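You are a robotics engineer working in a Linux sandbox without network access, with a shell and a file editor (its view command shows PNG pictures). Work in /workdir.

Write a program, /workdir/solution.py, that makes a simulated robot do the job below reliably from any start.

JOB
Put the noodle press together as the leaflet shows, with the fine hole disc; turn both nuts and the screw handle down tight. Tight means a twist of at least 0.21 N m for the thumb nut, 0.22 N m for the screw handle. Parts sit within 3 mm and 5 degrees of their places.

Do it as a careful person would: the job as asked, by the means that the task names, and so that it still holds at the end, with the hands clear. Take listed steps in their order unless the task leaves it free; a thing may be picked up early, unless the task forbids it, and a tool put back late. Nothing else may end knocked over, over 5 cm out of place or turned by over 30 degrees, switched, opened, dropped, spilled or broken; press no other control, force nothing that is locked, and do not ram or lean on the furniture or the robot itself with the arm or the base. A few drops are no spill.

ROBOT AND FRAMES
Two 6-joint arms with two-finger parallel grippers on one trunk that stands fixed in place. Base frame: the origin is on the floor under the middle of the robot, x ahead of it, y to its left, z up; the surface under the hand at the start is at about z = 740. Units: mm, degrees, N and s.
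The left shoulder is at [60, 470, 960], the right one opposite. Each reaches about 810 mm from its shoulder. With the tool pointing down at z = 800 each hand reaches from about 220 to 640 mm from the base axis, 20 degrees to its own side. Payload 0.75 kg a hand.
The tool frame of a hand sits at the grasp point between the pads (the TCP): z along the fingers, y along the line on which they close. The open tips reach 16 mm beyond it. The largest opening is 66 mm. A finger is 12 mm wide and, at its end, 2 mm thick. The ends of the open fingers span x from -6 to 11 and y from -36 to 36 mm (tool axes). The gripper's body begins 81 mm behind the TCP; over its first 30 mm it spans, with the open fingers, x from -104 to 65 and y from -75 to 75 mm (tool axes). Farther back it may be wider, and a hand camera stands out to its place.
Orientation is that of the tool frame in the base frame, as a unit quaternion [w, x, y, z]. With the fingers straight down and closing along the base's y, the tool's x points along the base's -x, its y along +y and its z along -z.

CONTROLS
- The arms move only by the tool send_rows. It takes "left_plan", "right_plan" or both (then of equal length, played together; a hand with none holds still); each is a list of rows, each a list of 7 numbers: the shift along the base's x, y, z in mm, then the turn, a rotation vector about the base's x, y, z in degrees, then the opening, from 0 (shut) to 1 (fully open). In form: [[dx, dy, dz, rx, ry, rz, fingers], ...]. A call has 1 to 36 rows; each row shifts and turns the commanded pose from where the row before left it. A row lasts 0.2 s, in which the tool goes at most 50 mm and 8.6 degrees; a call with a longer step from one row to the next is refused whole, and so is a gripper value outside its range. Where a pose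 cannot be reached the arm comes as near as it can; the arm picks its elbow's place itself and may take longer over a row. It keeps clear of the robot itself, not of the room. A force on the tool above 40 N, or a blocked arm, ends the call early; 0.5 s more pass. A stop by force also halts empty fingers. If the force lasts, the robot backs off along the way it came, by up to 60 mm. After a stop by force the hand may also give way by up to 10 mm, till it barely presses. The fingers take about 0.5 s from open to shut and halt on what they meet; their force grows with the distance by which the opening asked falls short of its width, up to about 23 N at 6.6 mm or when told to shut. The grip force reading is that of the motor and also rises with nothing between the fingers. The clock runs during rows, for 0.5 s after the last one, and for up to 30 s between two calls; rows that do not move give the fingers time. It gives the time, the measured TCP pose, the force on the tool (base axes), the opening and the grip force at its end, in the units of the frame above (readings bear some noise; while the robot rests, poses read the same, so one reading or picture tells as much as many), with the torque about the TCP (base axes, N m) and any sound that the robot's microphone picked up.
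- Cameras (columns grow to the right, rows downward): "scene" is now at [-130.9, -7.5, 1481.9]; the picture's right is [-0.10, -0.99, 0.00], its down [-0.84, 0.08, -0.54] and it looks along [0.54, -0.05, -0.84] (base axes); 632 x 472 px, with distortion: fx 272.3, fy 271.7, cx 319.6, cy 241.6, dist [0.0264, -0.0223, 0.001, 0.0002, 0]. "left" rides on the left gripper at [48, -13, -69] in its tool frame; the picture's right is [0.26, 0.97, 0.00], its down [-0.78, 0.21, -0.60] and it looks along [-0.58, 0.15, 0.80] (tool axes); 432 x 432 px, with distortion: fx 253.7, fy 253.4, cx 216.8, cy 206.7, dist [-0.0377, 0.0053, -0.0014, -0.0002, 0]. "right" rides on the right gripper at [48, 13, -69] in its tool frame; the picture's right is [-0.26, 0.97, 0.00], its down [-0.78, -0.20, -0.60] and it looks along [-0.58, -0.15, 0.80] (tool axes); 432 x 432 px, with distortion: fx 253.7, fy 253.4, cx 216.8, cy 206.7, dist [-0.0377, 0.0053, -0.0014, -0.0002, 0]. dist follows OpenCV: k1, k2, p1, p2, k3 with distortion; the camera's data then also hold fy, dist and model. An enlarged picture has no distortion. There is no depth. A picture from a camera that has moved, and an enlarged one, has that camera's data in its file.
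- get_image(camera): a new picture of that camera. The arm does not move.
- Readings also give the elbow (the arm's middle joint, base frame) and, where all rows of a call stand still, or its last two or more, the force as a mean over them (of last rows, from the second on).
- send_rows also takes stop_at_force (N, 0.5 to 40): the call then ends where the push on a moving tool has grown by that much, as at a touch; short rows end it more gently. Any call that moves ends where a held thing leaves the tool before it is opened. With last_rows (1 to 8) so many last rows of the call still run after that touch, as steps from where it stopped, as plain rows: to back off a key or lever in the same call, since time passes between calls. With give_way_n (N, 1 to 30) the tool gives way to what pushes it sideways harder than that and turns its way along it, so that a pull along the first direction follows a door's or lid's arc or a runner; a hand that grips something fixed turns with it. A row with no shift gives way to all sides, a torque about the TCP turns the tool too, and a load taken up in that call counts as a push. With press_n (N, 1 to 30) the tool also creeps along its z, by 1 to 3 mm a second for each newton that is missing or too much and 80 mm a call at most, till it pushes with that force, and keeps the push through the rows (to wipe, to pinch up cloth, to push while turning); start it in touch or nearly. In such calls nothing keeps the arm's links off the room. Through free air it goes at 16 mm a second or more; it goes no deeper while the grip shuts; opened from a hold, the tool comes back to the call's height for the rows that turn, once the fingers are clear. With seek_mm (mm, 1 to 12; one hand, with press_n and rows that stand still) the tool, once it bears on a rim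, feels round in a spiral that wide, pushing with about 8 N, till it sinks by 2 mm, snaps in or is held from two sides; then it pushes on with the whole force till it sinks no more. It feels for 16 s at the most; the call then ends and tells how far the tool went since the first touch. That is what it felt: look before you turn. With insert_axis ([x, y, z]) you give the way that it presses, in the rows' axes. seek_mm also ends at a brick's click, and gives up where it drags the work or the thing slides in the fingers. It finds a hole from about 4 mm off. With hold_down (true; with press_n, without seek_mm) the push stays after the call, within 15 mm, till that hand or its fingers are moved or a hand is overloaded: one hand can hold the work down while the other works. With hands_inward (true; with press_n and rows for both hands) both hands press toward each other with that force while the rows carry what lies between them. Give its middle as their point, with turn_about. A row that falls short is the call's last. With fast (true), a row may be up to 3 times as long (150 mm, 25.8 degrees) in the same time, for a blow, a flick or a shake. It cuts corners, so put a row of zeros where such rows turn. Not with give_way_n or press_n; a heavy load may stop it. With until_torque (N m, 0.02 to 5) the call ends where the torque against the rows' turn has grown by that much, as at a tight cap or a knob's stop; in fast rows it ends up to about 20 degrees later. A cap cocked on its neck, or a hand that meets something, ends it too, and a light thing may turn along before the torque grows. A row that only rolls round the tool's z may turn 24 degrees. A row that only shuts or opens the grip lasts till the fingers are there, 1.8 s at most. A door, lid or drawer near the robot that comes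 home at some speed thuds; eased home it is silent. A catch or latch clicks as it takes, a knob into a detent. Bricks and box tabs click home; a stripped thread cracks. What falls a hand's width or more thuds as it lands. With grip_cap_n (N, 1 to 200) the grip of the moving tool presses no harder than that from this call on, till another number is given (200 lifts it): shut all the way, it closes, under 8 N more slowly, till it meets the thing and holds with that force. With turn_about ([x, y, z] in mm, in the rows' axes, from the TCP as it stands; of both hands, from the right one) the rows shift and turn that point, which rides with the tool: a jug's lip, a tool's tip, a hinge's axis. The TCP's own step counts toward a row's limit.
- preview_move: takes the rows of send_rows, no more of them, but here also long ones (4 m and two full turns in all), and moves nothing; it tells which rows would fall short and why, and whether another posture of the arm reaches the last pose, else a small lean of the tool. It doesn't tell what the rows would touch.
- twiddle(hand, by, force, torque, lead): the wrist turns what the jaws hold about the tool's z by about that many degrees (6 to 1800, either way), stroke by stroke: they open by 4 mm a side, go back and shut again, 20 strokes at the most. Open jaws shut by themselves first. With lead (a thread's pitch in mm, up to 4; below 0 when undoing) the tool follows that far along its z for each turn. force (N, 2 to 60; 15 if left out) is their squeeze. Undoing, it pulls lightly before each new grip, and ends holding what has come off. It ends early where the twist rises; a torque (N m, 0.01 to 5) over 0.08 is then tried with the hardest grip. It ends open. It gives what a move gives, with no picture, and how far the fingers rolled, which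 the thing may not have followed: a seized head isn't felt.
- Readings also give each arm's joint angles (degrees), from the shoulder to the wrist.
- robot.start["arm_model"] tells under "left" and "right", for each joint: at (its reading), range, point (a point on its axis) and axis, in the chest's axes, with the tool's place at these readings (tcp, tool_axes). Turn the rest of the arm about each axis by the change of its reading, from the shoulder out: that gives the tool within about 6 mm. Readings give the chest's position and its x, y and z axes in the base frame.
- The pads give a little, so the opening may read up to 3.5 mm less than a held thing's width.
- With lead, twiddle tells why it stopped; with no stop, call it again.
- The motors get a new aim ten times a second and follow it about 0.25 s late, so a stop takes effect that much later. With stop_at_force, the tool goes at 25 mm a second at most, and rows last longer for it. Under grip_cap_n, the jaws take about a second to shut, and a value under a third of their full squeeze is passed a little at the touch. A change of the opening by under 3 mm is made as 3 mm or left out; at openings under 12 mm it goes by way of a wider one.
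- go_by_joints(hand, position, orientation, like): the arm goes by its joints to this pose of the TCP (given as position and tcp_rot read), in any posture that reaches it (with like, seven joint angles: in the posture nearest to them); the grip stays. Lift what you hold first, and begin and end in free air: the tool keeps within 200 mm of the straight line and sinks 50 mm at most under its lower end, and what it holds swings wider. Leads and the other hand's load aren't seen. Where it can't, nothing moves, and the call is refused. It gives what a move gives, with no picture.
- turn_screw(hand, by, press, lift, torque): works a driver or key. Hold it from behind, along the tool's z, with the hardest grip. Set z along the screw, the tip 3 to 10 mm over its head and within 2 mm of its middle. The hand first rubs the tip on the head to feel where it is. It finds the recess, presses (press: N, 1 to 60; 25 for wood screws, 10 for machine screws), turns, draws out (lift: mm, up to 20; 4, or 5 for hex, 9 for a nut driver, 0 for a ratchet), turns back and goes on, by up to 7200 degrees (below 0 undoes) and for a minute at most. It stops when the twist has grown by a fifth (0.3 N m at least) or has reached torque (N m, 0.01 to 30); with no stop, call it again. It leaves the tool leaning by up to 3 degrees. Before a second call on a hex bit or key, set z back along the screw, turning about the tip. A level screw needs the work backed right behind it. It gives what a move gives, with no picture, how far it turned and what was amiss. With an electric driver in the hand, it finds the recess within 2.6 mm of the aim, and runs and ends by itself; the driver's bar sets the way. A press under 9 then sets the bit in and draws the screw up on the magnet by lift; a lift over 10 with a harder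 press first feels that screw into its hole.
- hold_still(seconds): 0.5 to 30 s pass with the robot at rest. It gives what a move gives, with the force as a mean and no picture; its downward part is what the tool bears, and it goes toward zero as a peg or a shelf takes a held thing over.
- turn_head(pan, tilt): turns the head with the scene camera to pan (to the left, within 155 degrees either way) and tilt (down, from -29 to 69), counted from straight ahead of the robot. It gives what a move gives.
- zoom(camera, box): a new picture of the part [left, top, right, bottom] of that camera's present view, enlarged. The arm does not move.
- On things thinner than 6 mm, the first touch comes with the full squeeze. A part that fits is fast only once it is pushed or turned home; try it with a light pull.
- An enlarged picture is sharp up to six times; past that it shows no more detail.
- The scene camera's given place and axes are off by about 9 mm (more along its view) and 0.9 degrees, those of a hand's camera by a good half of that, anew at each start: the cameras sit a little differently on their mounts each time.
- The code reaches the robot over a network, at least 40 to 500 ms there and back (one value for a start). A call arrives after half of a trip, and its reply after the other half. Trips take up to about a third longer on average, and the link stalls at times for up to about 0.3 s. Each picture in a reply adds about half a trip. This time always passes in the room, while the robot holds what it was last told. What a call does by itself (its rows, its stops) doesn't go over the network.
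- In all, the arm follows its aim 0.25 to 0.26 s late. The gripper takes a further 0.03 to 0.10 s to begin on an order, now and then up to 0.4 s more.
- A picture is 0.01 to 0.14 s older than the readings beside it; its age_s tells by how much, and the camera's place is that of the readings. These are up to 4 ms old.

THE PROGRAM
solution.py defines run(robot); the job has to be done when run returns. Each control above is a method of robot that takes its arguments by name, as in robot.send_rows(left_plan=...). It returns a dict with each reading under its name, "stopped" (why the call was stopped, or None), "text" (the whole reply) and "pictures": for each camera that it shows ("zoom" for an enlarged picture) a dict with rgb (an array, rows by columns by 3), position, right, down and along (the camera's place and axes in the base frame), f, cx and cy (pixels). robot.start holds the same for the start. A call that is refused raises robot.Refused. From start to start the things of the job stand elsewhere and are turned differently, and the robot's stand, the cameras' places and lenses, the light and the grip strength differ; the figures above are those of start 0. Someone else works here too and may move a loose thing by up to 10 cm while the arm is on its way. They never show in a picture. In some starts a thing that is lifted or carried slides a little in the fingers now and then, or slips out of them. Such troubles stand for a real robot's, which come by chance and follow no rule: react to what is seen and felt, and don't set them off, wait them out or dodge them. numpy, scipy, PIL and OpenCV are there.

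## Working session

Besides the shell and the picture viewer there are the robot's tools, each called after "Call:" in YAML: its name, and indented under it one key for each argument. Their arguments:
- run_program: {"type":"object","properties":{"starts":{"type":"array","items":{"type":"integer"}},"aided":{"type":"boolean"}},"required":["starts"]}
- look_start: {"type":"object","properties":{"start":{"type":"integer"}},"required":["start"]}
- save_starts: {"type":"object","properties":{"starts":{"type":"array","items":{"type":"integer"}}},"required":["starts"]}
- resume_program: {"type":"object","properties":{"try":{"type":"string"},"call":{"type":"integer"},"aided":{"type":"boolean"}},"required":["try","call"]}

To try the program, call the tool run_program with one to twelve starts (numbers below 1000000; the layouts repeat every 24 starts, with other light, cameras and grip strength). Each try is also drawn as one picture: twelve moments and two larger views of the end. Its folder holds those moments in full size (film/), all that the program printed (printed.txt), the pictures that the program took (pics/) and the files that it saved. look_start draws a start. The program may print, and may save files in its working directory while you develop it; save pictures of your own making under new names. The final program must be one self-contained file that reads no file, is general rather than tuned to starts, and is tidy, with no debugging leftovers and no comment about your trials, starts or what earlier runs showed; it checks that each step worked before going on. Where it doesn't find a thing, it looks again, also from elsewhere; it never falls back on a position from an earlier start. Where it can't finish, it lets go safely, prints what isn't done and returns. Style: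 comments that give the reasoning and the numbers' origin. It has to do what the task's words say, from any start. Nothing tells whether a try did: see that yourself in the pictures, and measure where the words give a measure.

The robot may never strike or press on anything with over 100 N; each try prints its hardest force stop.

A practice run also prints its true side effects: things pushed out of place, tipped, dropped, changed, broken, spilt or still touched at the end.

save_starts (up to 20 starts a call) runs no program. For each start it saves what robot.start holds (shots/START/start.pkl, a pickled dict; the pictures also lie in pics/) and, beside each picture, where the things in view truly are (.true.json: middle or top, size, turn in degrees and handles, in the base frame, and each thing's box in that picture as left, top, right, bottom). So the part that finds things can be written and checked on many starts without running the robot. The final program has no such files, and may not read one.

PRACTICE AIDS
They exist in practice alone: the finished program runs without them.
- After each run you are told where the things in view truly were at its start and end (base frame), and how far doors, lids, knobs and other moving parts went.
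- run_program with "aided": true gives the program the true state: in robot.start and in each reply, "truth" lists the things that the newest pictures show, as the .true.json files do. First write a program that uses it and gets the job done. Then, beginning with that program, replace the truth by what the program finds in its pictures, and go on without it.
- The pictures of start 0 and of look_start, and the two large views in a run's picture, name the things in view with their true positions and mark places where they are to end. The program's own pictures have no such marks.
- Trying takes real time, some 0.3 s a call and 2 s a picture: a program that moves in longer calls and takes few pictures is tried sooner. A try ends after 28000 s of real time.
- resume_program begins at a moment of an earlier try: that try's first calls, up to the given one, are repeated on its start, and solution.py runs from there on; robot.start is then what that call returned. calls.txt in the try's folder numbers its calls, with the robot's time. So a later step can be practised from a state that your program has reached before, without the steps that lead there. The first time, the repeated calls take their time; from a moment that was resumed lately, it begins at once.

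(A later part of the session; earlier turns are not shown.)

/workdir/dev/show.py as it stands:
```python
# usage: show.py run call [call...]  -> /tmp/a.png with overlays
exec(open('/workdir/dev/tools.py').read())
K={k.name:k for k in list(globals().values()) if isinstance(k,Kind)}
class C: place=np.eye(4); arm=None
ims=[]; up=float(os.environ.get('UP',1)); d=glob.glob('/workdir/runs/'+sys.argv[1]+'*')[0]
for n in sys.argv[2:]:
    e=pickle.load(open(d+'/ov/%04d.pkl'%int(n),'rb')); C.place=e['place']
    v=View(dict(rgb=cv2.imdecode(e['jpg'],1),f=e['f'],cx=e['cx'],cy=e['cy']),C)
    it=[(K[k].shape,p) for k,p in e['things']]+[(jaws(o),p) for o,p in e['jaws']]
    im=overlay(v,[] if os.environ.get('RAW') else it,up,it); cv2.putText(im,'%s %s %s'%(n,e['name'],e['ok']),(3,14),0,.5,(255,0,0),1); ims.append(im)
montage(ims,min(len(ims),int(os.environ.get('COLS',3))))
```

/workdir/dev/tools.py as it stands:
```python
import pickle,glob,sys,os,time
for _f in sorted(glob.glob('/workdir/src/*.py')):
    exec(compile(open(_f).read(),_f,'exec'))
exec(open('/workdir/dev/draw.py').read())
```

View /workdir/runs/033_start9/film.png

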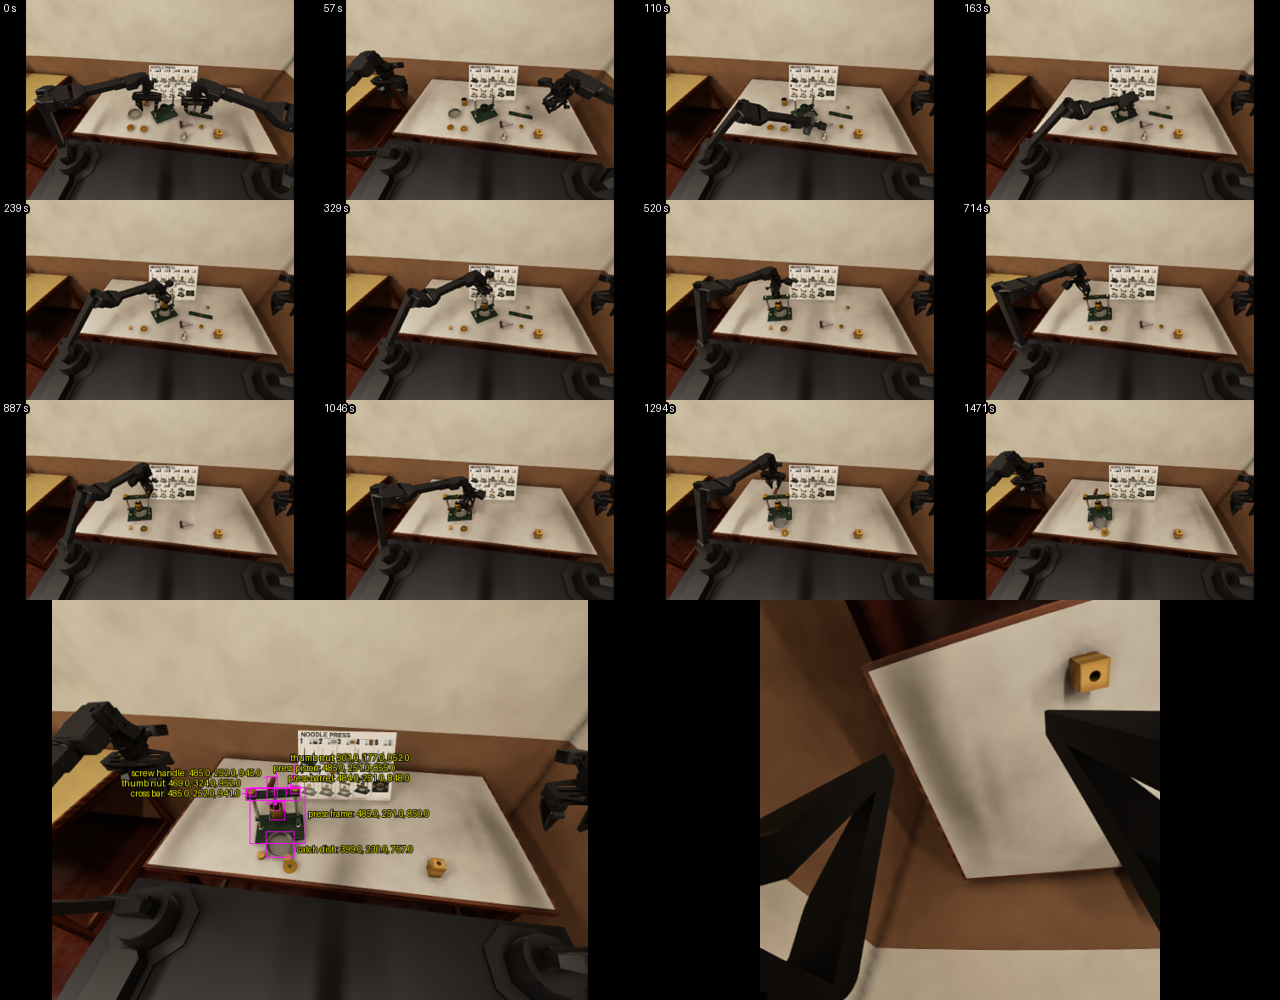

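```bash
cd /workdir; ls runs/033_start8/pics | wc -l; ls runs/033_start8/pics | sed -n '200,210p'; grep -v "sees\|crept\|settle\|checkpoint" runs/033_start8/printed.txt | cut -c1-170 | sed -n '/hauled/,$p' | grep -v "push short" | head -120
```

```text
958
1080_zoom.png
1082_zoom.json
1082_zoom.png
1085_zoom.json
1085_zoom.png
1088_zoom.json
1088_zoom.png
108_zoom.json
108_zoom.png
1091_zoom.json
1091_zoom.png
[553 t=703]   hauled [ 1.3 -0.1  0.1  0.2  0.1  0.8]
    TRUTH press frame [335.0, -110.0, 850.0] -135.0 0 [740.0, 960.0]
    TRUTH catch dish [340.0, -105.0, 762.0] 79.0 0 [754.0, 771.0]
[553 t=703] ADVANCED bar False
[569 t=708] PICK bar right cost 1.1 from [ 527.1 -403.2  739.9] to [ 334.6 -110.9  930. ] seat tilt 0 w 30
[597 t=750]   picked 29.8 28.8 in hand [ 1.3 -0.1  0.7 -0.5 -0.  -0.1]
[605 t=760]   lined [-0.1 -0.2  0.8  0.2  0.2  0.1]
[613 t=771]   inspected bar [ -0.2   0.1 189.8] tilt 0.1
    TRUTH press frame [335.0, -110.0, 850.0] -135.0 0 [740.0, 960.0]
    TRUTH cross bar [335.0, -110.0, 941.0] -135.0 0 [930.0, 952.0]
[613 t=771] ADVANCED bar True
[629 t=775] PICK first nut right cost 1.4 from [ 370.2 -244.9  740. ] to [ 282.3 -164.3  944.1] seat tilt 0 w 29.7
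[644 t=798]   picked 28.2 29.1 in hand [-3.4 -0.5 -1.7  0.7 -0.7  0. ]
[655 t=812]   lined [-0.3  0.3 -0.2  0.  -0.2  0. ]
[666 t=828]   stroke first nut [0.8 7.1 1.2] off [-0.5 -0.1  0.4 -0.1 -0.1 -0.2] open 29.2 29.0
[672 t=839]   stroke first nut [0.9 5.9 1.3] off [ 1.7  1.2  2.7  0.1 -0.4  0. ] open 28.9 29.0
[682 t=857]   stroke first nut [0.9 4.8 1.1] off [ 0.2  0.2  0.6  0.1  0.1 -0.4] open 28.7 29.5
[691 t=874]   stroke first nut [1.  3.7 1.1] off [ 0.6  0.3 -0.1 -0.  -0.2 -0.1] open 28.9 29.5
[697 t=885]   stroke first nut [1.  2.6 1. ] off [-0.4 -0.1 -1.9 -0.1  0.   0.1] open 29.2 29.1
[704 t=905]   stroke first nut [1.1 1.6 0.9] off [-0.9 -0.3 -2.7 -0.2 -0.2  0.2] open 28.4 29.3
[712 t=924]   stroke first nut [1.1 0.3 1.2] off [ 0.3  0.5  1.   0.1 -0.1  0.2] open 28.6 28.3
  !! stop at call 713 send_rows stopped in row 36 (right hand): the torque grew by the amount asked; the commanded pose is now the measured one
[718 t=941]   TWIST 0.36 idle 0.04 27.8
[722 t=944]   inspected first nut [-75.3  -0.2 204. ] tilt 0.9
    TRUTH press frame [334.0, -110.0, 850.0] -134.0 0 [740.0, 960.0]
    TRUTH thumb nut [282.0, -163.0, 952.0] 1.0 0 [944.0, 960.0]
[722 t=944] ADVANCED first nut True
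[738 t=949] PICK second nut right cost 1.7 from [ 370.1 -364.6  740. ] to [386.6 -57.2 943.8] seat tilt 0 w 29.7
[750 t=966]   picked 28.7 28.9 in hand [ 3.4 -0.2  0.1  0.4 -0.1  0.2]
[759 t=978]   lined [ 0.3  0.  -0.8  0.1  0.4  0.1]
[765 t=987]   lined [ 0.5 -0.1  0.7 -0.1 -0.2 -0.1]
[787 t=1019]   lined [0.1 0.1 0.3 0.2 0.  0. ]
[801 t=1039]   stroke second nut [0.4 7.  1. ] off [-1.5 -1.6 -1.4  0.2 -0.1 -0.1] open 29.2 28.7
[808 t=1052]   stroke second nut [0.3 6.4 1.1] off [ 0.9  0.5  1.2  0.2 -0.2 -0.3] open 29.0 29.5
[814 t=1064]   stroke second nut [0.3 5.2 0.9] off [-0.3 -0.4 -3.6 -0.1  0.1 -0.2] open 28.7 28.7
[825 t=1084]   stroke second nut [0.4 3.9 0.6] off [-1.  -0.5  0.3  0.  -0.1 -0.2] open 29.2 29.3
[831 t=1095]   stroke second nut [0.4 2.9 0.6] off [-0.5  0.   0.6  0.3  0.   0.2] open 28.4 28.4
[842 t=1115]   stroke second nut [0.5 1.7 0.8] off [ 0.3  0.1 -1.2 -0.   0.1  0. ] open 28.6 29.0
[849 t=1132]   stroke second nut [0.4 0.4 1. ] off [ 0.3  0.5 -1.2 -0.   0.1  0.1] open 28.8 29.3
[856 t=1149]   stroke second nut [ 0.4 -0.7  1.1] off [ 0.1 -0.  -3.5  0.3  0.3 -0.3] open 29.2 28.7
  !! stop at call 857 send_rows stopped in row 3 (right hand): the torque grew by the amount asked; the commanded pose is now the measured one
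[863 t=1158]   TWIST 0.03 idle 0.06 28.3
[873 t=1172]   stroke second nut [ 0.4 -0.7  1.2] off [ 1.6  1.1 -1.3  0.1 -0.1  0.3] open 29.2 28.9
  !! stop at call 874 send_rows stopped in row 3 (right hand): the torque grew by the amount asked; the commanded pose is now the measured one
[885 t=1189]   TWIST 0.20 idle 0.06 28.0
[892 t=1197]   stroke second nut [ 0.4 -0.9  1.2] off [0.3 0.3 2.8 0.1 0.  0.2] open 29.0 28.5
  !! stop at call 893 send_rows stopped in row 2 (right hand): the torque grew by the amount asked; the commanded pose is now the measured one
[900 t=1207]   TWIST 0.22 idle 0.06 29.2
[908 t=1218]   stroke second nut [ 0.4 -0.8  1.2] off [-0.4  0.  -0.8  0.   0.2 -0.1] open 28.8 29.3
  !! stop at call 909 send_rows stopped in row 2 (right hand): the torque grew by the amount asked; the commanded pose is now the measured one
[914 t=1225]   TWIST 0.24 idle 0.06 29.2
[918 t=1229]   inspected second nut [ 74.6  -0.1 203.3] tilt 1.3
    TRUTH press frame [334.0, -110.0, 850.0] -134.0 0 [740.0, 960.0]
    TRUTH thumb nut [282.0, -163.0, 952.0] 1.0 0 [944.0, 960.0]
    TRUTH thumb nut [387.0, -56.0, 952.0] 4.0 0 [944.0, 960.0]
[918 t=1229] ADVANCED second nut True
[935 t=1238] PICK screw right cost 1.5 from [ 464.2 -201.4  754.1] to [ 334.5 -110.9  895. ] seat tilt 3 w 62
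[950 t=1262]   picked 61.2 28.8 in hand [ 1.5 -0.   1.4  0.  -1.7  0.1]
[959 t=1283]   folded 3.2 [ 3.6 -0.2 12.3]
[972 t=1300]   lined [ 0.   0.3 -1.1  0.  -0.2  0.1]
[981 t=1314]   FORGET screw [ 335.4 -109.7  906.4]
Trying again, as the screw is not to be seen on its thread.
  !! stop at call 982 send_rows stopped in row 9 (right hand): the held thing left the tool; the commanded pose is now the measured one
[982 t=1317]   FORGET None None
Trying again, as a thing slipped out of the fingers.
[998 t=1322]   FORGET frame [ 334.4 -111.3  740. ]
[1001 t=1334]   SWEEP screw
Trying again, as the screw is not to be found.
[1073 t=1457]   stroke screw [1.6 9.8 1.2] off [-0.4 -0.8  2.   0.1 -0.2 -0.3] open 17.2 29.0
[1086 t=1478]   stroke screw [1.5 8.2 1.1] off [ 0.2 -0.2  0.6  0.1  0.1 -0.2] open 17.2 29.5
[1099 t=1499]   stroke screw [1.5 7.2 1.1] off [ 0.9  1.4 -1.9  0.1 -0.2  0.1] open 17.2 29.0
[1108 t=1513]   stroke screw [1.5 6.1 1.1] off [ 0.8  1.2 -0.1  0.3 -0.4 -0. ] open 17.2 29.4
[1121 t=1534]   stroke screw [1.6 5.2 1.1] off [ 0.2  0.6  1.2  0.1 -0.4  0.4] open 17.2 29.3
[1130 t=1548]   stroke screw [1.6 4.5 1. ] off [ 0.  -0.4  0.1  0.   0.  -0.1] open 17.2 29.4
[1139 t=1561]   stroke screw [1.7 3.5 1.2] off [ 0.7  1.1  0.2 -0.1 -0.3  0.1] open 17.2 28.8
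[1148 t=1580]   stroke screw [1.6 2.6 1.1] off [ 0.5  0.5  0.8  0.3 -0.1 -0. ] open 17.2 29.3
[1161 t=1604]   stroke screw [1.5 1.8 1.1] off [ 0.2 -0.9  0.8  0.1  0.2 -0.3] open 17.2 28.4
[1171 t=1623]   stroke screw [1.5 0.4 1. ] off [ 0.8  1.  -0.5 -0.  -0.3 -0. ] open 17.2 28.9
[1180 t=1641]   stroke screw [ 1.6 -0.2  1.1] off [ 0.7  0.6 -1.   0.2 -0.2  0.2] open 17.2 29.4
[1190 t=1660]   stroke screw [ 1.6 -0.9  1.1] off [0.8 1.6 2.3 0.  0.  0.2] open 17.2 29.3
  !! stop at call 1191 send_rows stopped in row 21 (right hand): the torque grew by the amount asked; the commanded pose is now the measured one
[1200 t=1679]   TWIST 0.32 idle 0.07 17.3
[1204 t=1681]   inspected screw [  0.3  -1.4 152.3] tilt 0.9
    TRUTH press frame [392.0, -159.0, 850.0] 178.0 0 [740.0, 960.0]
    TRUTH screw handle [392.0, -159.0, 945.0] -112.0 0 [895.0, 994.0]
[1204 t=1681] ADVANCED screw True
The press is put together, and the nuts and the screw are tight.
[1205 t=1687] END cpu 153
```

```bash
cd /workdir; for s in 0 2 6; do echo == $s; grep -v "sees\|crept\|settle\|push short" runs/033_start$s/printed.txt | cut -c1-170 | head -34; done
```

```text
== 0
    holes 6
    holes 37
[38 t=67] WOKE near 220.0 missing []
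== checkpoint 50 dish t=67 cpu=25
[50 t=67] PICK dish left cost 3.3 from [423.6 389.6 740. ] to [466.6 -42.9 754. ] seat tilt 21 w 3.5
[65 t=93]   picked 3.2 23.1 in hand [-1.5  1.2 -0.1 -0.5 -0.1 -0.7]
[79 t=115]   lined [-0.2  0.6  0.1 -0.1  0.6 -0.2]
[87 t=126]   inspected dish [-1.  -5.8 14.1] tilt 0.0
    TRUTH press frame [466.0, -44.0, 850.0] -123.0 0 [740.0, 960.0]
    TRUTH catch dish [472.0, -49.0, 762.0] -24.0 0 [754.0, 771.0]
[110 t=157]   lined [-0.5 -0.2 -0.7 -0.   0.  -0. ]
[118 t=170]   inspected dish [ 0.8  2.6 14.1] tilt 0.0
    TRUTH press frame [466.0, -44.0, 850.0] -123.0 0 [740.0, 960.0]
    TRUTH catch dish [465.0, -43.0, 762.0] -24.0 0 [754.0, 771.0]
Trying again, as the left hand cannot reach that far.
== checkpoint 146 dish t=200 cpu=35
[146 t=200] PICK second nut right cost 1.7 from [ 422.7 -228.8  740. ] to [ 439.7 -525.   740. ] ASIDE tilt 0 w 29.7
[149 t=237]   FORGET second nut [ 422.7 -228.8  740. ]
Trying again, as the second nut is not where it was.
[149 t=237]   PUT ASIDE
Trying again, as there is no room to put the dish down.
== checkpoint 162 dish t=241 cpu=397
[162 t=241] PICK piston right cost 1.8 from [ 326.3 -211.3  740. ] to [ 305.9 -525.   740. ] ASIDE tilt 0 w 17.8
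[176 t=290]   picked 17.3 23.4 in hand [-0.8  0.2  0.3 -0.3 -0.  -0.3]
[184 t=303] HAUL right -75.0 15 [ -79.2 -115.4    0.     0.    -0.    -1.9] ['piston']
[209 t=334]   hauled [ 1.2 -1.3  0.   0.1  0.1 -3.4]
    TRUTH press frame [388.0, -162.0, 850.0] -128.0 0 [740.0, 960.0]
    TRUTH catch dish [278.0, 430.0, 1085.0] -38.0 22 [1051.0, 1119.0]
[209 t=334] ADVANCED dish False
== checkpoint 222 dish t=338 cpu=676
Trying again, as neither hand gets the dish to its place.
[222 t=338]   PUT ASIDE
Trying again, as there is no room to put the dish down.
== checkpoint 234 dish t=338 cpu=912
== 2
    holes 37
    holes 4
[41 t=76] WOKE near 328.0 missing []
== checkpoint 56 dish t=76 cpu=28
[56 t=76] PICK dish left cost 3.0 from [599.1 381.3 740. ] to [494.8  71.9 754. ] seat tilt 21 w 3.5
[69 t=98]   picked 3.4 30.9 in hand [-0.3 -1.1 -0.2  0.7  0.1  0.8]
[80 t=117]   lined [ 0.   0.3  0.7  0.2  0.2 -0.1]
[88 t=131]   inspected dish [ 2.2 -2.3 14. ] tilt 0.0
    TRUTH press frame [492.0, 72.0, 850.0] -56.0 0 [740.0, 960.0]
    TRUTH catch dish [493.0, 69.0, 762.0] 53.0 0 [754.0, 771.0]
Trying again, as the left hand cannot reach that far.
== checkpoint 119 dish t=167 cpu=37
[119 t=167] PICK screw right cost 1.9 from [318.8 -40.4 754.1] to [ 541.7 -411.6  754.1] ASIDE tilt 3 w 12
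[143 t=237]   picked 10.9 30.6 in hand [ 0.6 -0.4 -0.5  0.8 -0.6  0. ]
[151 t=250] PICK piston right cost 1.8 from [448.  -98.5 740. ] to [ 518.9 -525.   740. ] ASIDE tilt 0 w 17.8
[165 t=270]   picked 16.8 30.4 in hand [-1.5 -0.3 -0.8  0.5 -0.4  0.3]
[173 t=283] HAUL right 75.0 33 [ -84.5 -213.1    0.    -0.     0.   -32.2] ['screw', 'piston']
  !! stop at call 192 send_rows stopped in row 3 (right hand): the held thing left the tool; the commanded pose is now the measured one
[192 t=313]   FORGET None None
Trying again, as a thing slipped out of the fingers.
[195 t=318]   PUT ASIDE
Trying again, as there is no room to put the dish down.
== checkpoint 211 dish t=325 cpu=320
[211 t=325] HAUL right 75.0 23 [ -48.5 -205.9    0.    -0.     0.   -11.1] []
[243 t=398]   hauled [ 1.  -3.4  0.   0.1  0.   0.2]
    TRUTH press frame [397.0, -143.0, 850.0] -98.0 0 [740.0, 960.0]
    TRUTH catch dish [277.0, 514.0, 1086.0] 147.0 19 [1054.0, 1117.0]
[243 t=398] ADVANCED dish False
== checkpoint 259 dish t=403 cpu=452
Trying again, as neither hand gets the dish to its place.
[259 t=403]   PUT ASIDE
Trying again, as there is no room to put the dish down.
== checkpoint 274 dish t=403 cpu=495
Trying again, as neither hand gets the dish to its place.
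== 6
    holes 5
    holes 37
[44 t=79] WOKE near 271.0 missing []
[64 t=79]   FORGET dish [489.3 134.2 740. ]
[64 t=79]   FORGET barrel [339.9 154.9 740. ]
== checkpoint 64 dish t=79 cpu=31
[64 t=79] PICK dish left cost 5.0 from [489.6 137.7 740. ] to [455.8  35.  740. ] ASIDE tilt 21 w 3.5
[80 t=122]   picked 3.9 20.1 in hand [ 1.2  0.7  0.6 -0.2 -0.3  0.1]
[88 t=134] ADVANCED dish False
[109 t=139]   FORGET dish [461.2  30.7 740. ]
[109 t=139]   FORGET barrel [339.3 162.7 740. ]
== checkpoint 109 dish t=139 cpu=41
[109 t=139] PICK dish right cost 3.3 from [465.   31.8 740. ] to [ 499.6 -222.3  754. ] seat tilt 21 w 3.5
[125 t=180]   picked 3.9 20.0 in hand [ 0.6 -1.   1.7  0.5 -0.1 -0. ]
[136 t=202]   lined [-0.3  0.4  0.2  0.2  0.1  0.1]
[144 t=216]   inspected dish [ 1.9 -1.9 14. ] tilt 0.0
    TRUTH press frame [498.0, -227.0, 850.0] 177.0 0 [740.0, 960.0]
    TRUTH catch dish [500.0, -228.0, 762.0] -97.0 0 [754.0, 771.0]
Trying again, as the right hand cannot reach that far.
[177 t=245]   FORGET barrel [337.8 163.1 740. ]
== checkpoint 177 dish t=245 cpu=52
Trying again, as the screw is in the frame's way.
[177 t=245]   PUT ASIDE
Trying again, as there is no room to put the dish down.
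[197 t=245]   FORGET barrel [338.1 163.7 740. ]
== checkpoint 197 dish t=245 cpu=191
Trying again, as the screw is in the frame's way.
[197 t=245]   PUT ASIDE
Trying again, as there is no room to put the dish down.
[217 t=245]   FORGET barrel [338.1 163.7 740. ]
== checkpoint 217 dish t=245 cpu=317
Trying again, as the screw is in the frame's way.
[217 t=245]   PUT ASIDE
Trying again, as there is no room to put the dish down.
```

```bash
cd /workdir; awk '/^\[79 /,/checkpoint 146/' runs/033_start0/printed.txt | cut -c1-170 | grep -v "scene sees"; echo; awk '/^\[80 /,/checkpoint 119/' runs/033_start2/printed.txt | cut -c1-170| grep -v "scene sees"
```

```text
[79 t=115]   lined [-0.2  0.6  0.1 -0.1  0.6 -0.2]
    push short [-1.3  1.2 -3.5] [-8.2, 7.9, 6.1]
    crept [ 0.3  0.  -0.1  0.1  0.  -0.1]
    [86] left sees frame   ok sc 0.74 n 231 sur 0.5 d [-0.9  0.7  0.3 -0.1  0.1 -0.5] err [ 2.7 -0.6 -0. ] tilt 0.1/0
    [87] left sees frame   ok sc 0.56 n 208 sur 0.2 d [ 0.1 -0.1 -0.3  0.1  0.1 -0. ] err [ 2.9 -0.8 -0. ] tilt 0.1/0
    [87] left sees dish    ok sc 0.82 n 352 sur 10.0 d [ 3.3 -3.2  2.1 -0.1 -0.2  0. ] err [0.6 0.5 0.6] tilt 0.1/0
[87 t=126]   inspected dish [-1.  -5.8 14.1] tilt 0.0
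    TRUTH press frame [466.0, -44.0, 850.0] -123.0 0 [740.0, 960.0]
    TRUTH catch dish [472.0, -49.0, 762.0] -24.0 0 [754.0, 771.0]
    crept [-0.1 -0.3 -0.2  0.   0.  -0. ]
    [89] left sees frame   ok sc 0.77 n 146 sur 0.9 d [ 0.  -0.   0.4  0.2  0.2 -0.1] err [ 2.5 -0.6 -0. ] tilt 0.0/0
    settle left in 2: [ 0.  -0.1  0.3 -0.2 -0.1 -0.1]
    [95] left sees dish    ok sc 0.46 n 197 sur 2.7 d [-0.2 -0.6  3.2 -3.2 -0.2 -0.3] err [ 1.5  2.3 -5.5] tilt 3.2/10
    settle left in 2: [-0.2 -0.2 -0.4 -0.1  0.4 -0.1]
    crept [-0.  -0.3 -0.  -0.1  0.   0. ]
    [98] left sees frame   ok sc 0.71 n 65 sur 1.4 d [ 1.8 -0.4 -0.5  0.  -0.1  0.2] err [ 3.  -0.9 -0. ] tilt 0.0/0
    [98] left sees dish    NO sc 0.42 n 226 sur 0.1 d [-0.1  0.1  0.1  0.   0.1 -0.1] err [ 1.3  1.2 -5.3] tilt 9.1/16
    [99] left sees dish    NO sc 0.43 n 221 sur 2.5 d [-1.  -0.   1.2 -1.   0.9 -0.8] err [ 1.3  1.2 -5.5] tilt 9.1/16
    [100] left sees dish    ok sc 0.48 n 205 sur 1.6 d [ 0.3  0.4  3.4 -1.7 -2.6  1.1] err [ 0.3  1.8 -2.1] tilt 11.7/16
    settle left in 1: [-0.4  0.   0.1 -0.1  0.   0.2]
    crept [-0.1 -0.5 -0.1 -0.  -0.   0.1]
    [102] left sees frame   ok sc 0.68 n 52 sur 0.6 d [-0.5  0.5  0.3  0.   0.  -0. ] err [ 2.9 -0.7 -0. ] tilt 0.0/0
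    [102] left sees dish    NO sc 0.44 n 209 sur 0.3 d [-0.1  0.1  0.3 -0.   0.  -0. ] err [ 0.3  1.2 -1.7] tilt 9.0/14
    [103] left sees dish    NO sc 0.44 n 205 sur 0.8 d [-0.4  0.   0.8 -0.5  0.4 -0.3] err [ 0.4  1.1 -1.7] tilt 9.0/14
    [104] left sees dish    ok sc 0.92 n 203 sur 4.2 d [-0.8 -1.5  3.  -4.4 -0.2 -0.5] err [-0.4  1.1  1.4] tilt 13.3/14
    settle left in 1: [-0.3  0.5 -0.4 -0.   0.1 -0.2]
    crept [-0.4 -0.1  0.1 -0.1 -0.  -0. ]
    [106] left sees frame   ok sc 0.72 n 52 sur 0.6 d [-0.4  0.6  0.3  0.1  0.1 -0. ] err [ 2.9 -0.6 -0. ] tilt 0.0/0
    [106] left sees dish    ok sc 0.91 n 205 sur 0.2 d [ 0.  -0.1 -0.2 -0.2  0.1  0.1] err [-0.1  0.2  1. ] tilt 9.3/9
    settle left in 3: [ 0.3  0.1  0.7 -0.  -0.   0. ]
    [110] left sees frame   ok sc 0.74 n 52 sur 0.3 d [ 0.2  0.1 -0.2  0.1  0.  -0. ] err [ 2.9 -0.6 -0. ] tilt 0.0/0
    [110] left sees dish    ok sc 0.90 n 216 sur 0.1 d [ 0.  -0.1 -0.2 -0.   0.1 -0. ] err [0.1 0.  1.1] tilt 9.0/9
[110 t=157]   lined [-0.5 -0.2 -0.7 -0.   0.  -0. ]
    push short [-0.8  1.  -3.1] [-7.2, 7.7, 4.5]
    crept [ 0.2 -0.4  0.2 -0.   0.  -0. ]
    [117] left sees frame   ok sc 0.73 n 239 sur 0.2 d [-0.5 -0.8 -0.  -0.1  0.1 -0.1] err [ 2.7 -1.  -0. ] tilt 0.0/0
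    [118] left sees frame   ok sc 0.55 n 216 sur 0.7 d [ 0.2 -0.1 -0.5 -0.1  0.1 -0. ] err [ 2.9 -0.9 -0. ] tilt 0.1/0
    [118] left sees dish    ok sc 0.84 n 394 sur 7.9 d [-2.8  2.9  2.1 -0.1 -0.2  0. ] err [1.5 0.5 0.6] tilt 0.1/0
[118 t=170]   inspected dish [ 0.8  2.6 14.1] tilt 0.0
    TRUTH press frame [466.0, -44.0, 850.0] -123.0 0 [740.0, 960.0]
    TRUTH catch dish [465.0, -43.0, 762.0] -24.0 0 [754.0, 771.0]
    crept [-0.2 -0.3 -0.1  0.1  0.  -0. ]
    [120] left sees frame   ok sc 0.83 n 153 sur 1.5 d [-0.1 -0.2  0.1  0.3  0.2 -0.2] err [ 2.5 -0.9 -0. ] tilt 0.1/0
    settle left in 5: [ 0.5  0.3 -0.6  0.1  0.   0. ]
    [129] left sees dish    NO sc 0.39 n 247 sur 4.1 d [ 0.1  1.7  1.8 -2.3 -0.7  0.3] err [ 1.5  0.2 -7.5] tilt 0.1/10
    [130] left sees dish    NO sc 0.40 n 246 sur 2.8 d [-0.   2.4  3.  -2.  -1.   0.3] err [ 1.5  0.2 -7.5] tilt 0.1/10
    [131] left sees dish    ok sc 0.76 n 20 sur 1.4 d [ 0.  0.  0.  0. -0. -0.] err [-33.6   1.3  14.2] tilt 79.4/10
Trying again, as the left hand cannot reach that far.
== checkpoint 146 dish t=200 cpu=35

[80 t=117]   lined [ 0.   0.3  0.7  0.2  0.2 -0.1]
    push short [-0.5  1.6 -1.7] [-2.7, 3.0, 2.5]
    crept [0.3 0.2 0.7 0.1 0.  0. ]
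    [87] left sees frame   ok sc 0.86 n 310 sur 0.2 d [ 0.2 -0.3  0.5  0.   0.  -0.4] err [ 2.3 -0.3  0. ] tilt 0.2/0
    [88] left sees frame   ok sc 0.73 n 212 sur 0.8 d [-0.1  0.2  0.1  0.   0.1 -0.1] err [ 2.3 -0.3  0. ] tilt 0.2/0
    [88] left sees dish    ok sc 0.86 n 338 sur 2.1 d [-1.2 -3.   0.8 -0.  -0.1  0. ] err [ 0.3 -0.5  0.6] tilt 0.2/0
[88 t=131]   inspected dish [ 2.2 -2.3 14. ] tilt 0.0
    TRUTH press frame [492.0, 72.0, 850.0] -56.0 0 [740.0, 960.0]
    TRUTH catch dish [493.0, 69.0, 762.0] 53.0 0 [754.0, 771.0]
    [90] left sees frame   ok sc 0.68 n 275 sur 1.6 d [ 1.3 -0.7  0.1 -0.3 -0.  -0.5] err [ 2.8 -0.5  0. ] tilt 0.2/0
    settle left in 5: [-1.2 -0.2 -0.4 -0.   0.   0. ]
    crept [ 0.1  0.2 -0.3 -0.   0.  -0.1]
    [99] left sees dish    NO sc 0.42 n 309 sur 19.4 d [ 4.8 -4.3  8.3 -2.6 -6.6 -1.9] err [ 1.   3.3 -7.7] tilt 0.2/10
    [100] left sees dish    NO sc 0.41 n 282 sur 8.0 d [-0.4 -4.1 11.2 -1.3 -5.3 -1.4] err [ 1.1  3.2 -7.7] tilt 0.2/10
    [101] left sees dish    ok sc 0.56 n 38 sur 0.2 d [   5.2   67.7    0.7 -152.5    9.2  -91.3] err [-14.  -25.2  15.1] tilt 77.4/10
Trying again, as the left hand cannot reach that far.
== checkpoint 119 dish t=167 cpu=37
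```

```bash
cd /workdir; UP=1.6 COLS=2 python3 dev/show.py 033_start0 118 110 && cp /tmp/a.png /tmp/b.png; UP=1.6 COLS=2 python3 dev/show.py 033_start2 88 80 && python3 -c "
import cv2,numpy as np
a=cv2.imread('/tmp/b.png');b=cv2.imread('/tmp/a.png');cv2.imwrite('/tmp/a.png',np.vstack([a,b]))" && echo ok
```

```text
ok
```

View /tmp/a.png

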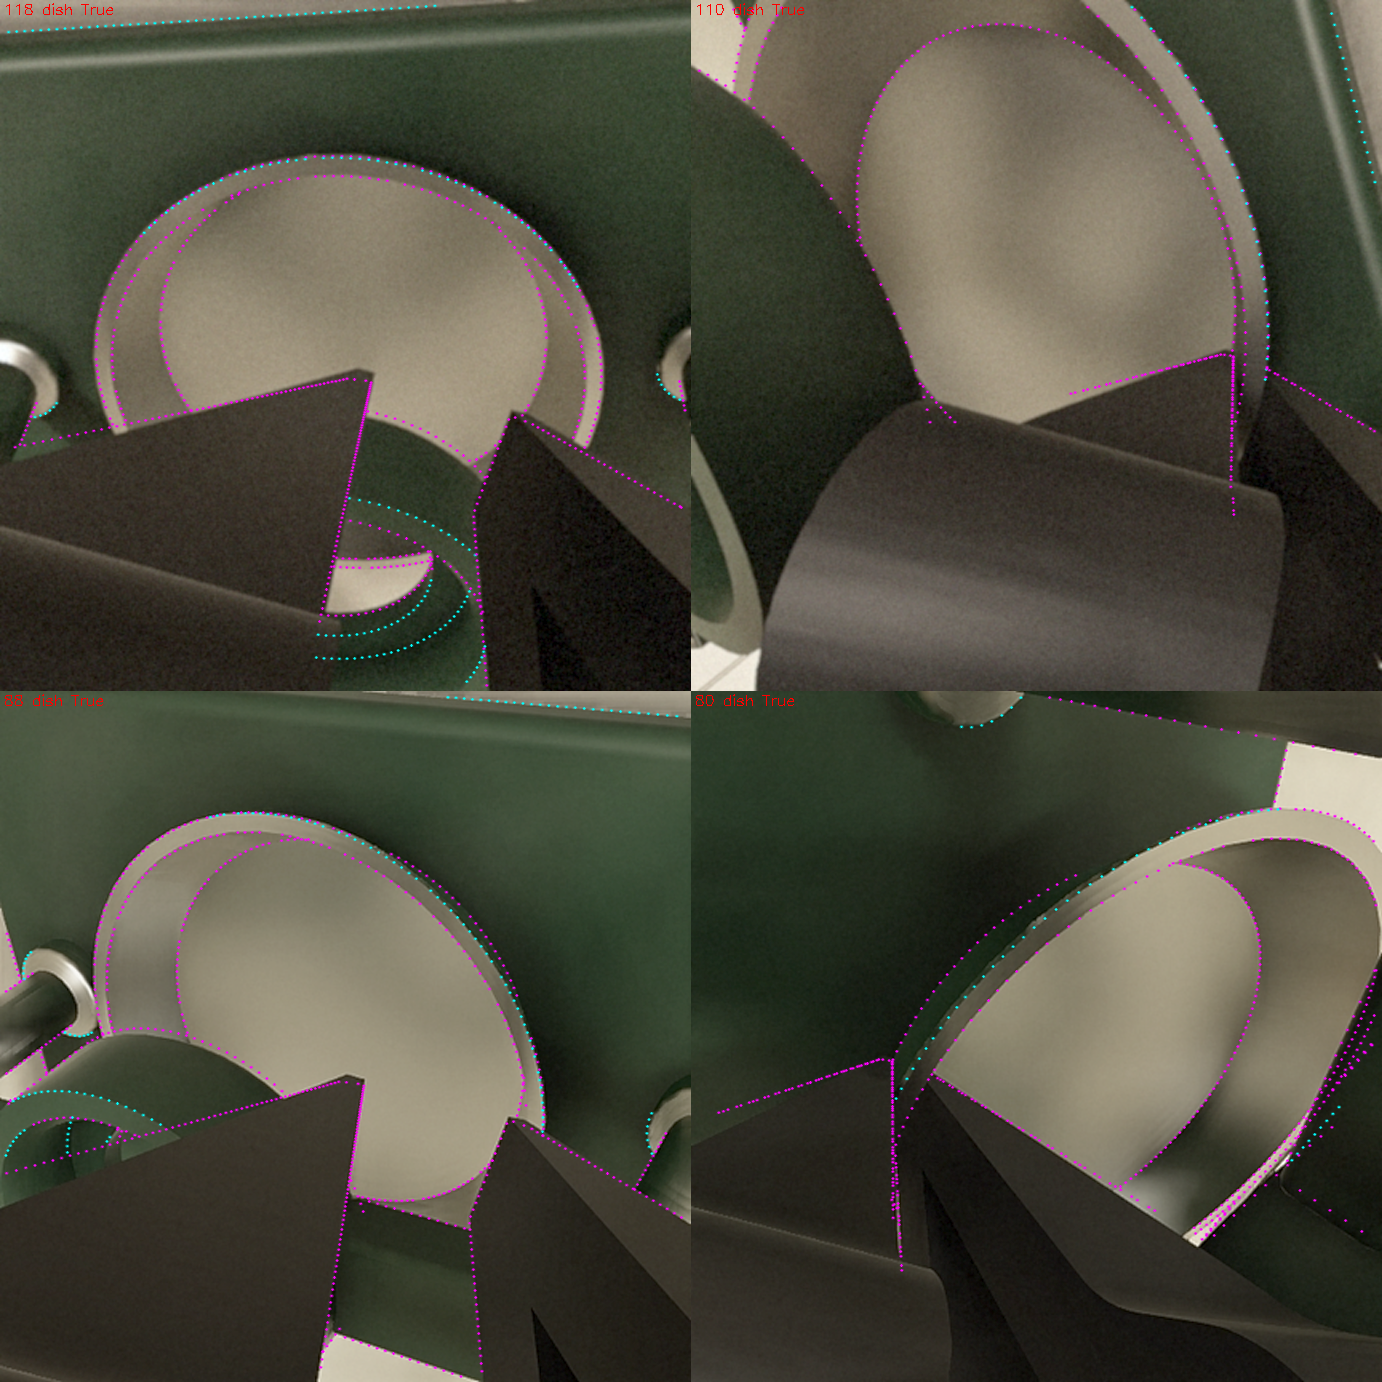

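```bash
cd /workdir; for s in 7 11 5; do echo == $s; grep -v "scene sees\|crept\|settle" runs/033_start$s/printed.txt | cut -c1-170 | awk '/WOKE/,0' > /tmp/l.txt; if [ $s = 5 ]; then awk '/!! sound/{f=1} f' /tmp/l.txt | head -3; grep -B14 -A40 "!! sound" /tmp/l.txt | head -70; else head -32 /tmp/l.txt; fi; done
```

```text
== 7
[41 t=74] WOKE near 220.0 missing []
[61 t=74]   FORGET dish [454.7 288.6 740. ]
== checkpoint 61 dish t=74 cpu=29
[61 t=74] PICK dish left cost 7.0 from [454.7 292.3 740. ] to [509.8  35.  740. ] ASIDE tilt 21 w 3.5
    [64] left sees dish    ok sc 0.86 n 233 sur 6.5 d [-53.9 -24.6   1.9  -0.3  -0.    0.3] err [-7.7  4.2 -0.5] tilt 0.0/0
    [66] left sees dish    NO sc 0.10 n 411 sur 1.8 d [-1.9 -0.3 -0.2  0.   0.  -0.1] err [17.3 17.2  0.5] tilt 0.0/0
[66 t=94]   FORGET dish [401.3 268.2 740. ]
Trying again, as the dish is not where it was.
== checkpoint 87 dish t=98 cpu=38
[87 t=98] PICK dish left cost 7.0 from [374.9 252.  740. ] to [509.8  35.  740. ] ASIDE tilt 21 w 3.5
    [89] left sees dish    ok sc 0.96 n 359 sur 0.8 d [-1.2  0.9 -1.1 -0.4  0.1 -0. ] err [-10.5   2.2   0.5] tilt 0.0/0
    [91] left sees dish    ok sc 0.98 n 416 sur 0.5 d [-0.2  0.4 -0.  -0.1 -0.1 -1.4] err [-10.7   2.6   0.5] tilt 0.1/0
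    [97] left sees dish    ok sc 0.96 n 400 sur 0.5 d [ 0.2  0.  -0.4 -0.  -0.1 -0.1] err [-10.6   2.7   0.5] tilt 0.1/0
    [103] left sees dish    ok sc 0.96 n 405 sur 0.3 d [-0.2  0.   0.3 -0.  -0.  -0.3] err [-10.8   2.8   0.5] tilt 0.1/0
    [108] left sees dish    ok sc 0.93 n 353 sur 14.9 d [ 1.9  3.2 -5.5 -0.5 -0.9 -1.5] err [-10.3   3.1   0.6] tilt 0.7/0
[108 t=144]   picked 2.4 33.3 in hand [ 3.1  1.5  3.9 -1.   0.4  1.6]
    [111] left sees dish    ok sc 0.86 n 355 sur 0.6 d [ 0.2 -0.2 -0.8  0.2 -0.1  0.1] err [-8.7  5.9  0.2] tilt 1.0/1
    push short [ 0.2  1.6 -3.9] [-0.3, -1.6, 8.2]
    [117] left sees dish    ok sc 0.87 n 420 sur 1.4 d [-1.2  1.3  0.8  0.1 -0.4 -0.1] err [-7.5  5.9  0.5] tilt 0.0/0
[117 t=163] ADVANCED dish False
== checkpoint 133 dish t=168 cpu=48
[133 t=168] PICK dish right cost 5.5 from [506.8  31.3 740. ] to [357.6 -86.5 754. ] seat tilt 23 w 3.5
    [136] right sees dish    ok sc 0.91 n 443 sur 1.1 d [ 1.7 -2.4 -0.3 -0.1 -0.2 -0. ] err [-9.5  2.9  0.5] tilt 0.1/0
    [138] right sees dish    ok sc 0.92 n 417 sur 0.0 d [ 0.  -0.  -0.1 -0.  -0.   0. ] err [-9.5  2.8  0.5] tilt 0.1/0
    [144] right sees dish    ok sc 0.88 n 388 sur 4.3 d [-0.5 -2.  -0.2  0.  -0.  -0. ] err [-9.9  3.6  0.5] tilt 0.1/0
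    [148] right sees dish    ok sc 0.87 n 381 sur 4.5 d [-0.8 -1.8 -0.1 -0.   0.  -0. ] err [-9.4  4.4  0.5] tilt 0.1/0
    [153] right sees dish    ok sc 0.89 n 382 sur 0.4 d [-0.3 -0.4  0.2  0.  -0.   0. ] err [-9.6  4.2  0.5] tilt 0.1/0
    [158] right sees dish    ok sc 0.83 n 268 sur 4.9 d [ 2.2  0.9 -0.  -0.8  1.5 -0.6] err [-9.4  4.1  0.1] tilt 1.8/2
[158 t=216]   picked 3.5 32.8 in hand [-0.3 -1.4 -0.1  1.6  0.9  1. ]
    [161] right sees dish    ok sc 0.85 n 272 sur 0.2 d [ 0.1  0.  -0.2 -0.3  0.   0.1] err [-7.3  3.2 -0.4] tilt 8.9/9
    [162] right sees frame   NO sc 0.00 n 0 sur 0.0 d [0. 0. 0. 0. 0. 0.] err [-9.3  2.3 -0. ] tilt 0.0/0
[162 t=227]   FORGET frame [356.6 -86.7 740. ]
== 11
[39 t=71] WOKE near 223.0 missing []
== checkpoint 54 dish t=71 cpu=27
[54 t=71] PICK dish left cost 3.0 from [547.6 418.7 740. ] to [467.9 245.3 754. ] seat tilt 21 w 3.5
    [57] left sees dish    ok sc 0.86 n 470 sur 5.2 d [ 0.5  2.7  3.7 -0.5 -0.3 -0. ] err [2.  0.2 0.5] tilt 0.1/0
    [59] left sees dish    ok sc 0.89 n 409 sur 0.3 d [ 0.1  0.5  0.2 -0.  -0.   0.1] err [2.1 0.5 0.5] tilt 0.1/0
    [64] left sees dish    ok sc 0.86 n 398 sur 0.2 d [ 0.4  0.2  0.1 -0.  -0.   0. ] err [2.4 0.6 0.5] tilt 0.1/0
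    [69] left sees dish    ok sc 0.84 n 286 sur 4.3 d [3.1 0.3 0.2 0.5 0.7 1.2] err [2.4 0.2 0.5] tilt 0.4/0
[69 t=100]   picked 3.1 32.4 in hand [-1.2  1.1  0.1 -0.9  0.4 -1.5]
  !! stop at call 70 send_rows stopped in row 8 (left hand): the held thing left the tool; the commanded pose is now the measured one
[70 t=103]   FORGET dish [428.6 331.9 817.9]
Trying again, as a thing slipped out of the fingers.
== checkpoint 87 dish t=107 cpu=32
[87 t=107]   SWEEP dish
    [92] left sees dish    ok sc 0.52 n 177 sur 24.1 d [-1.9  1.3  4.6 -0.2  0.1 -0. ] err [ 1.9 -1.9 -7.5] tilt 0.0/11
[92 t=122] PICK dish left cost 3.0 from [465.9 353.1 740. ] to [467.5 245.5 754. ] seat tilt 21 w 3.5
    [95] left sees dish    NO sc 0.23 n 455 sur 1.0 d [ 1.   0.7  1.3 -0.3 -0.1  0.7] err [ 1.9 -1.9 -7.5] tilt 0.0/11
[95 t=128]   FORGET dish [465.9 353.1 740. ]
Trying again, as the dish is not where it was.
== checkpoint 111 dish t=132 cpu=38
[111 t=132]   SWEEP dish
    [114] left sees dish    ok sc 0.21 n 102 sur 0.0 d [349.   66.4   0.   -0.   -0.   -0. ] err [ 1.7 -1.7 -7.5] tilt 0.0/11
[114 t=144] PICK dish left cost 3.0 from [465.7 353.3 740. ] to [467.5 245.6 754. ] seat tilt 21 w 3.5
    [117] left sees dish    NO sc 0.24 n 446 sur 0.9 d [ 1.2  0.7  1.1 -0.3 -0.   0.1] err [ 1.7 -1.7 -7.5] tilt 0.0/11
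[117 t=149]   FORGET dish [465.7 353.3 740. ]
Trying again, as the dish is not where it was.
== checkpoint 133 dish t=153 cpu=44
[133 t=153]   SWEEP dish
    [136] left sees dish    ok sc 0.18 n 105 sur 0.0 d [347.7  66.9   0.4  -0.    0.    0. ] err [ 1.5 -1.7 -7.5] tilt 0.0/11
[136 t=165] PICK dish left cost 3.0 from [465.5 353.3 740. ] to [467.5 245.7 754. ] seat tilt 21 w 3.5
    [139] left sees dish    NO sc 0.24 n 450 sur 1.0 d [ 1.2  0.8  1.2 -0.3 -0.   0.3] err [ 1.5 -1.7 -7.5] tilt 0.0/11
[139 t=171]   FORGET dish [465.5 353.3 740. ]
Trying again, as the dish is not where it was.
== 5
  !! sound at 115 ['heard: thud']
    [117] left sees barrel  ok sc 1.00 n 101 sur 1.3 d [ 0.4  1.   0.9 -0.3  0.   0. ] err [-3.2  1.7  0. ] tilt 0.1/0
    [119] left sees barrel  ok sc 0.90 n 139 sur 0.5 d [ 0.   0.2 -0.2 -0.2  0.1  0. ] err [-3.1  2.   0. ] tilt 0.2/0
    push short [-0.1  0.6 -1.8] [-8.3, 1.6, 6.0]
    [84] left sees frame   ok sc 0.80 n 336 sur 0.6 d [-1.4  0.9 -0.2 -0.1  0.  -0.1] err [-2.5  2.3 -0. ] tilt 0.2/0
    [85] left sees frame   ok sc 0.66 n 329 sur 0.7 d [ 0.1 -0.1  0.2 -0.1 -0.   0.1] err [-2.5  2.6 -0. ] tilt 0.2/0
    [85] left sees dish    ok sc 0.87 n 399 sur 1.9 d [ 2.2 -0.4  0.9 -0.1 -0.1 -0. ] err [-3.1  3.6  0.5] tilt 0.2/0
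[85 t=119]   inspected dish [ 2.4 -1.  14. ] tilt 0.0
    TRUTH press frame [504.0, 248.0, 850.0] 4.0 0 [740.0, 960.0]
    TRUTH catch dish [507.0, 246.0, 762.0] -5.0 0 [754.0, 771.0]
    [87] left sees frame   ok sc 0.78 n 183 sur 2.0 d [-0.  -1.6 -0.7  0.3  0.1  0.2] err [-2.2  1.8 -0. ] tilt 0.1/0
    [94] left sees dish    NO sc 0.34 n 307 sur 9.1 d [ 1.3  1.2  1.1 -3.2  1.8  0.2] err [-3.5  1.7 -6.5] tilt 0.3/10
    [95] left sees dish    NO sc 0.28 n 284 sur 3.9 d [  9.6  -2.2  -4.2  -0.4 -13.    6.7] err [-3.4  1.7 -6.5] tilt 0.3/10
    [96] left sees dish    ok sc 0.67 n 34 sur 1.9 d [ 0.  0.  0.  0. -0.  0.] err [-31.   18.7  16. ] tilt 78.3/10
Trying again, as the left hand cannot reach that far.
== checkpoint 114 dish t=147 cpu=36
[114 t=147] PICK barrel left cost 2.9 from [353.5 292.2 740. ] to [331.4 105.  740. ] ASIDE tilt 20 w 50
  !! sound at 115 ['heard: thud']
    [117] left sees barrel  ok sc 1.00 n 101 sur 1.3 d [ 0.4  1.   0.9 -0.3  0.   0. ] err [-3.2  1.7  0. ] tilt 0.1/0
    [119] left sees barrel  ok sc 0.90 n 139 sur 0.5 d [ 0.   0.2 -0.2 -0.2  0.1  0. ] err [-3.1  2.   0. ] tilt 0.2/0
    [125] left sees barrel  ok sc 0.86 n 164 sur 0.3 d [ 0.1 -0.  -0.  -0.1  0.   1.6] err [-3.  2.  0.] tilt 0.2/0
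    [127] left sees barrel  ok sc 0.87 n 159 sur 0.2 d [ 0.2  0.   0.2 -0.  -0.   0.4] err [-2.9  2.   0. ] tilt 0.2/0
    [132] left sees barrel  NO sc 0.28 n 174 sur 13.1 d [-3.9  2.3 -0.1  2.1 -1.3  0.4] err [-1.2  4.8 24.3] tilt 0.7/1
    [133] left sees barrel  NO sc 0.30 n 188 sur 5.3 d [ 15.3  11.4  -0.3   9.  -12.    0.2] err [-1.1  4.8 24.4] tilt 0.7/1
Trying again, as the barrel is not as it should be in the fingers.
[134 t=210]   PUT ASIDE
Trying again, as there is no free way for the left hand.
Trying again, as there is no free way for the left hand.
[134 t=210]   PUT ASIDE
Trying again, as there is no free way for the left hand.
Trying again, as there is no free way for the left hand.
[134 t=210]   PUT ASIDE
Trying again, as there is no free way for the left hand.
Giving up, as the dish could not be put in its place.
[134 t=210]   PUT ASIDE
While clearing the hands: there is no free way for the left hand.
While clearing the hands: there is no free way for the left hand.
Not done: dish, disc, barrel, piston, bar, first nut, second nut, screw
[134 t=210] END cpu 184
```

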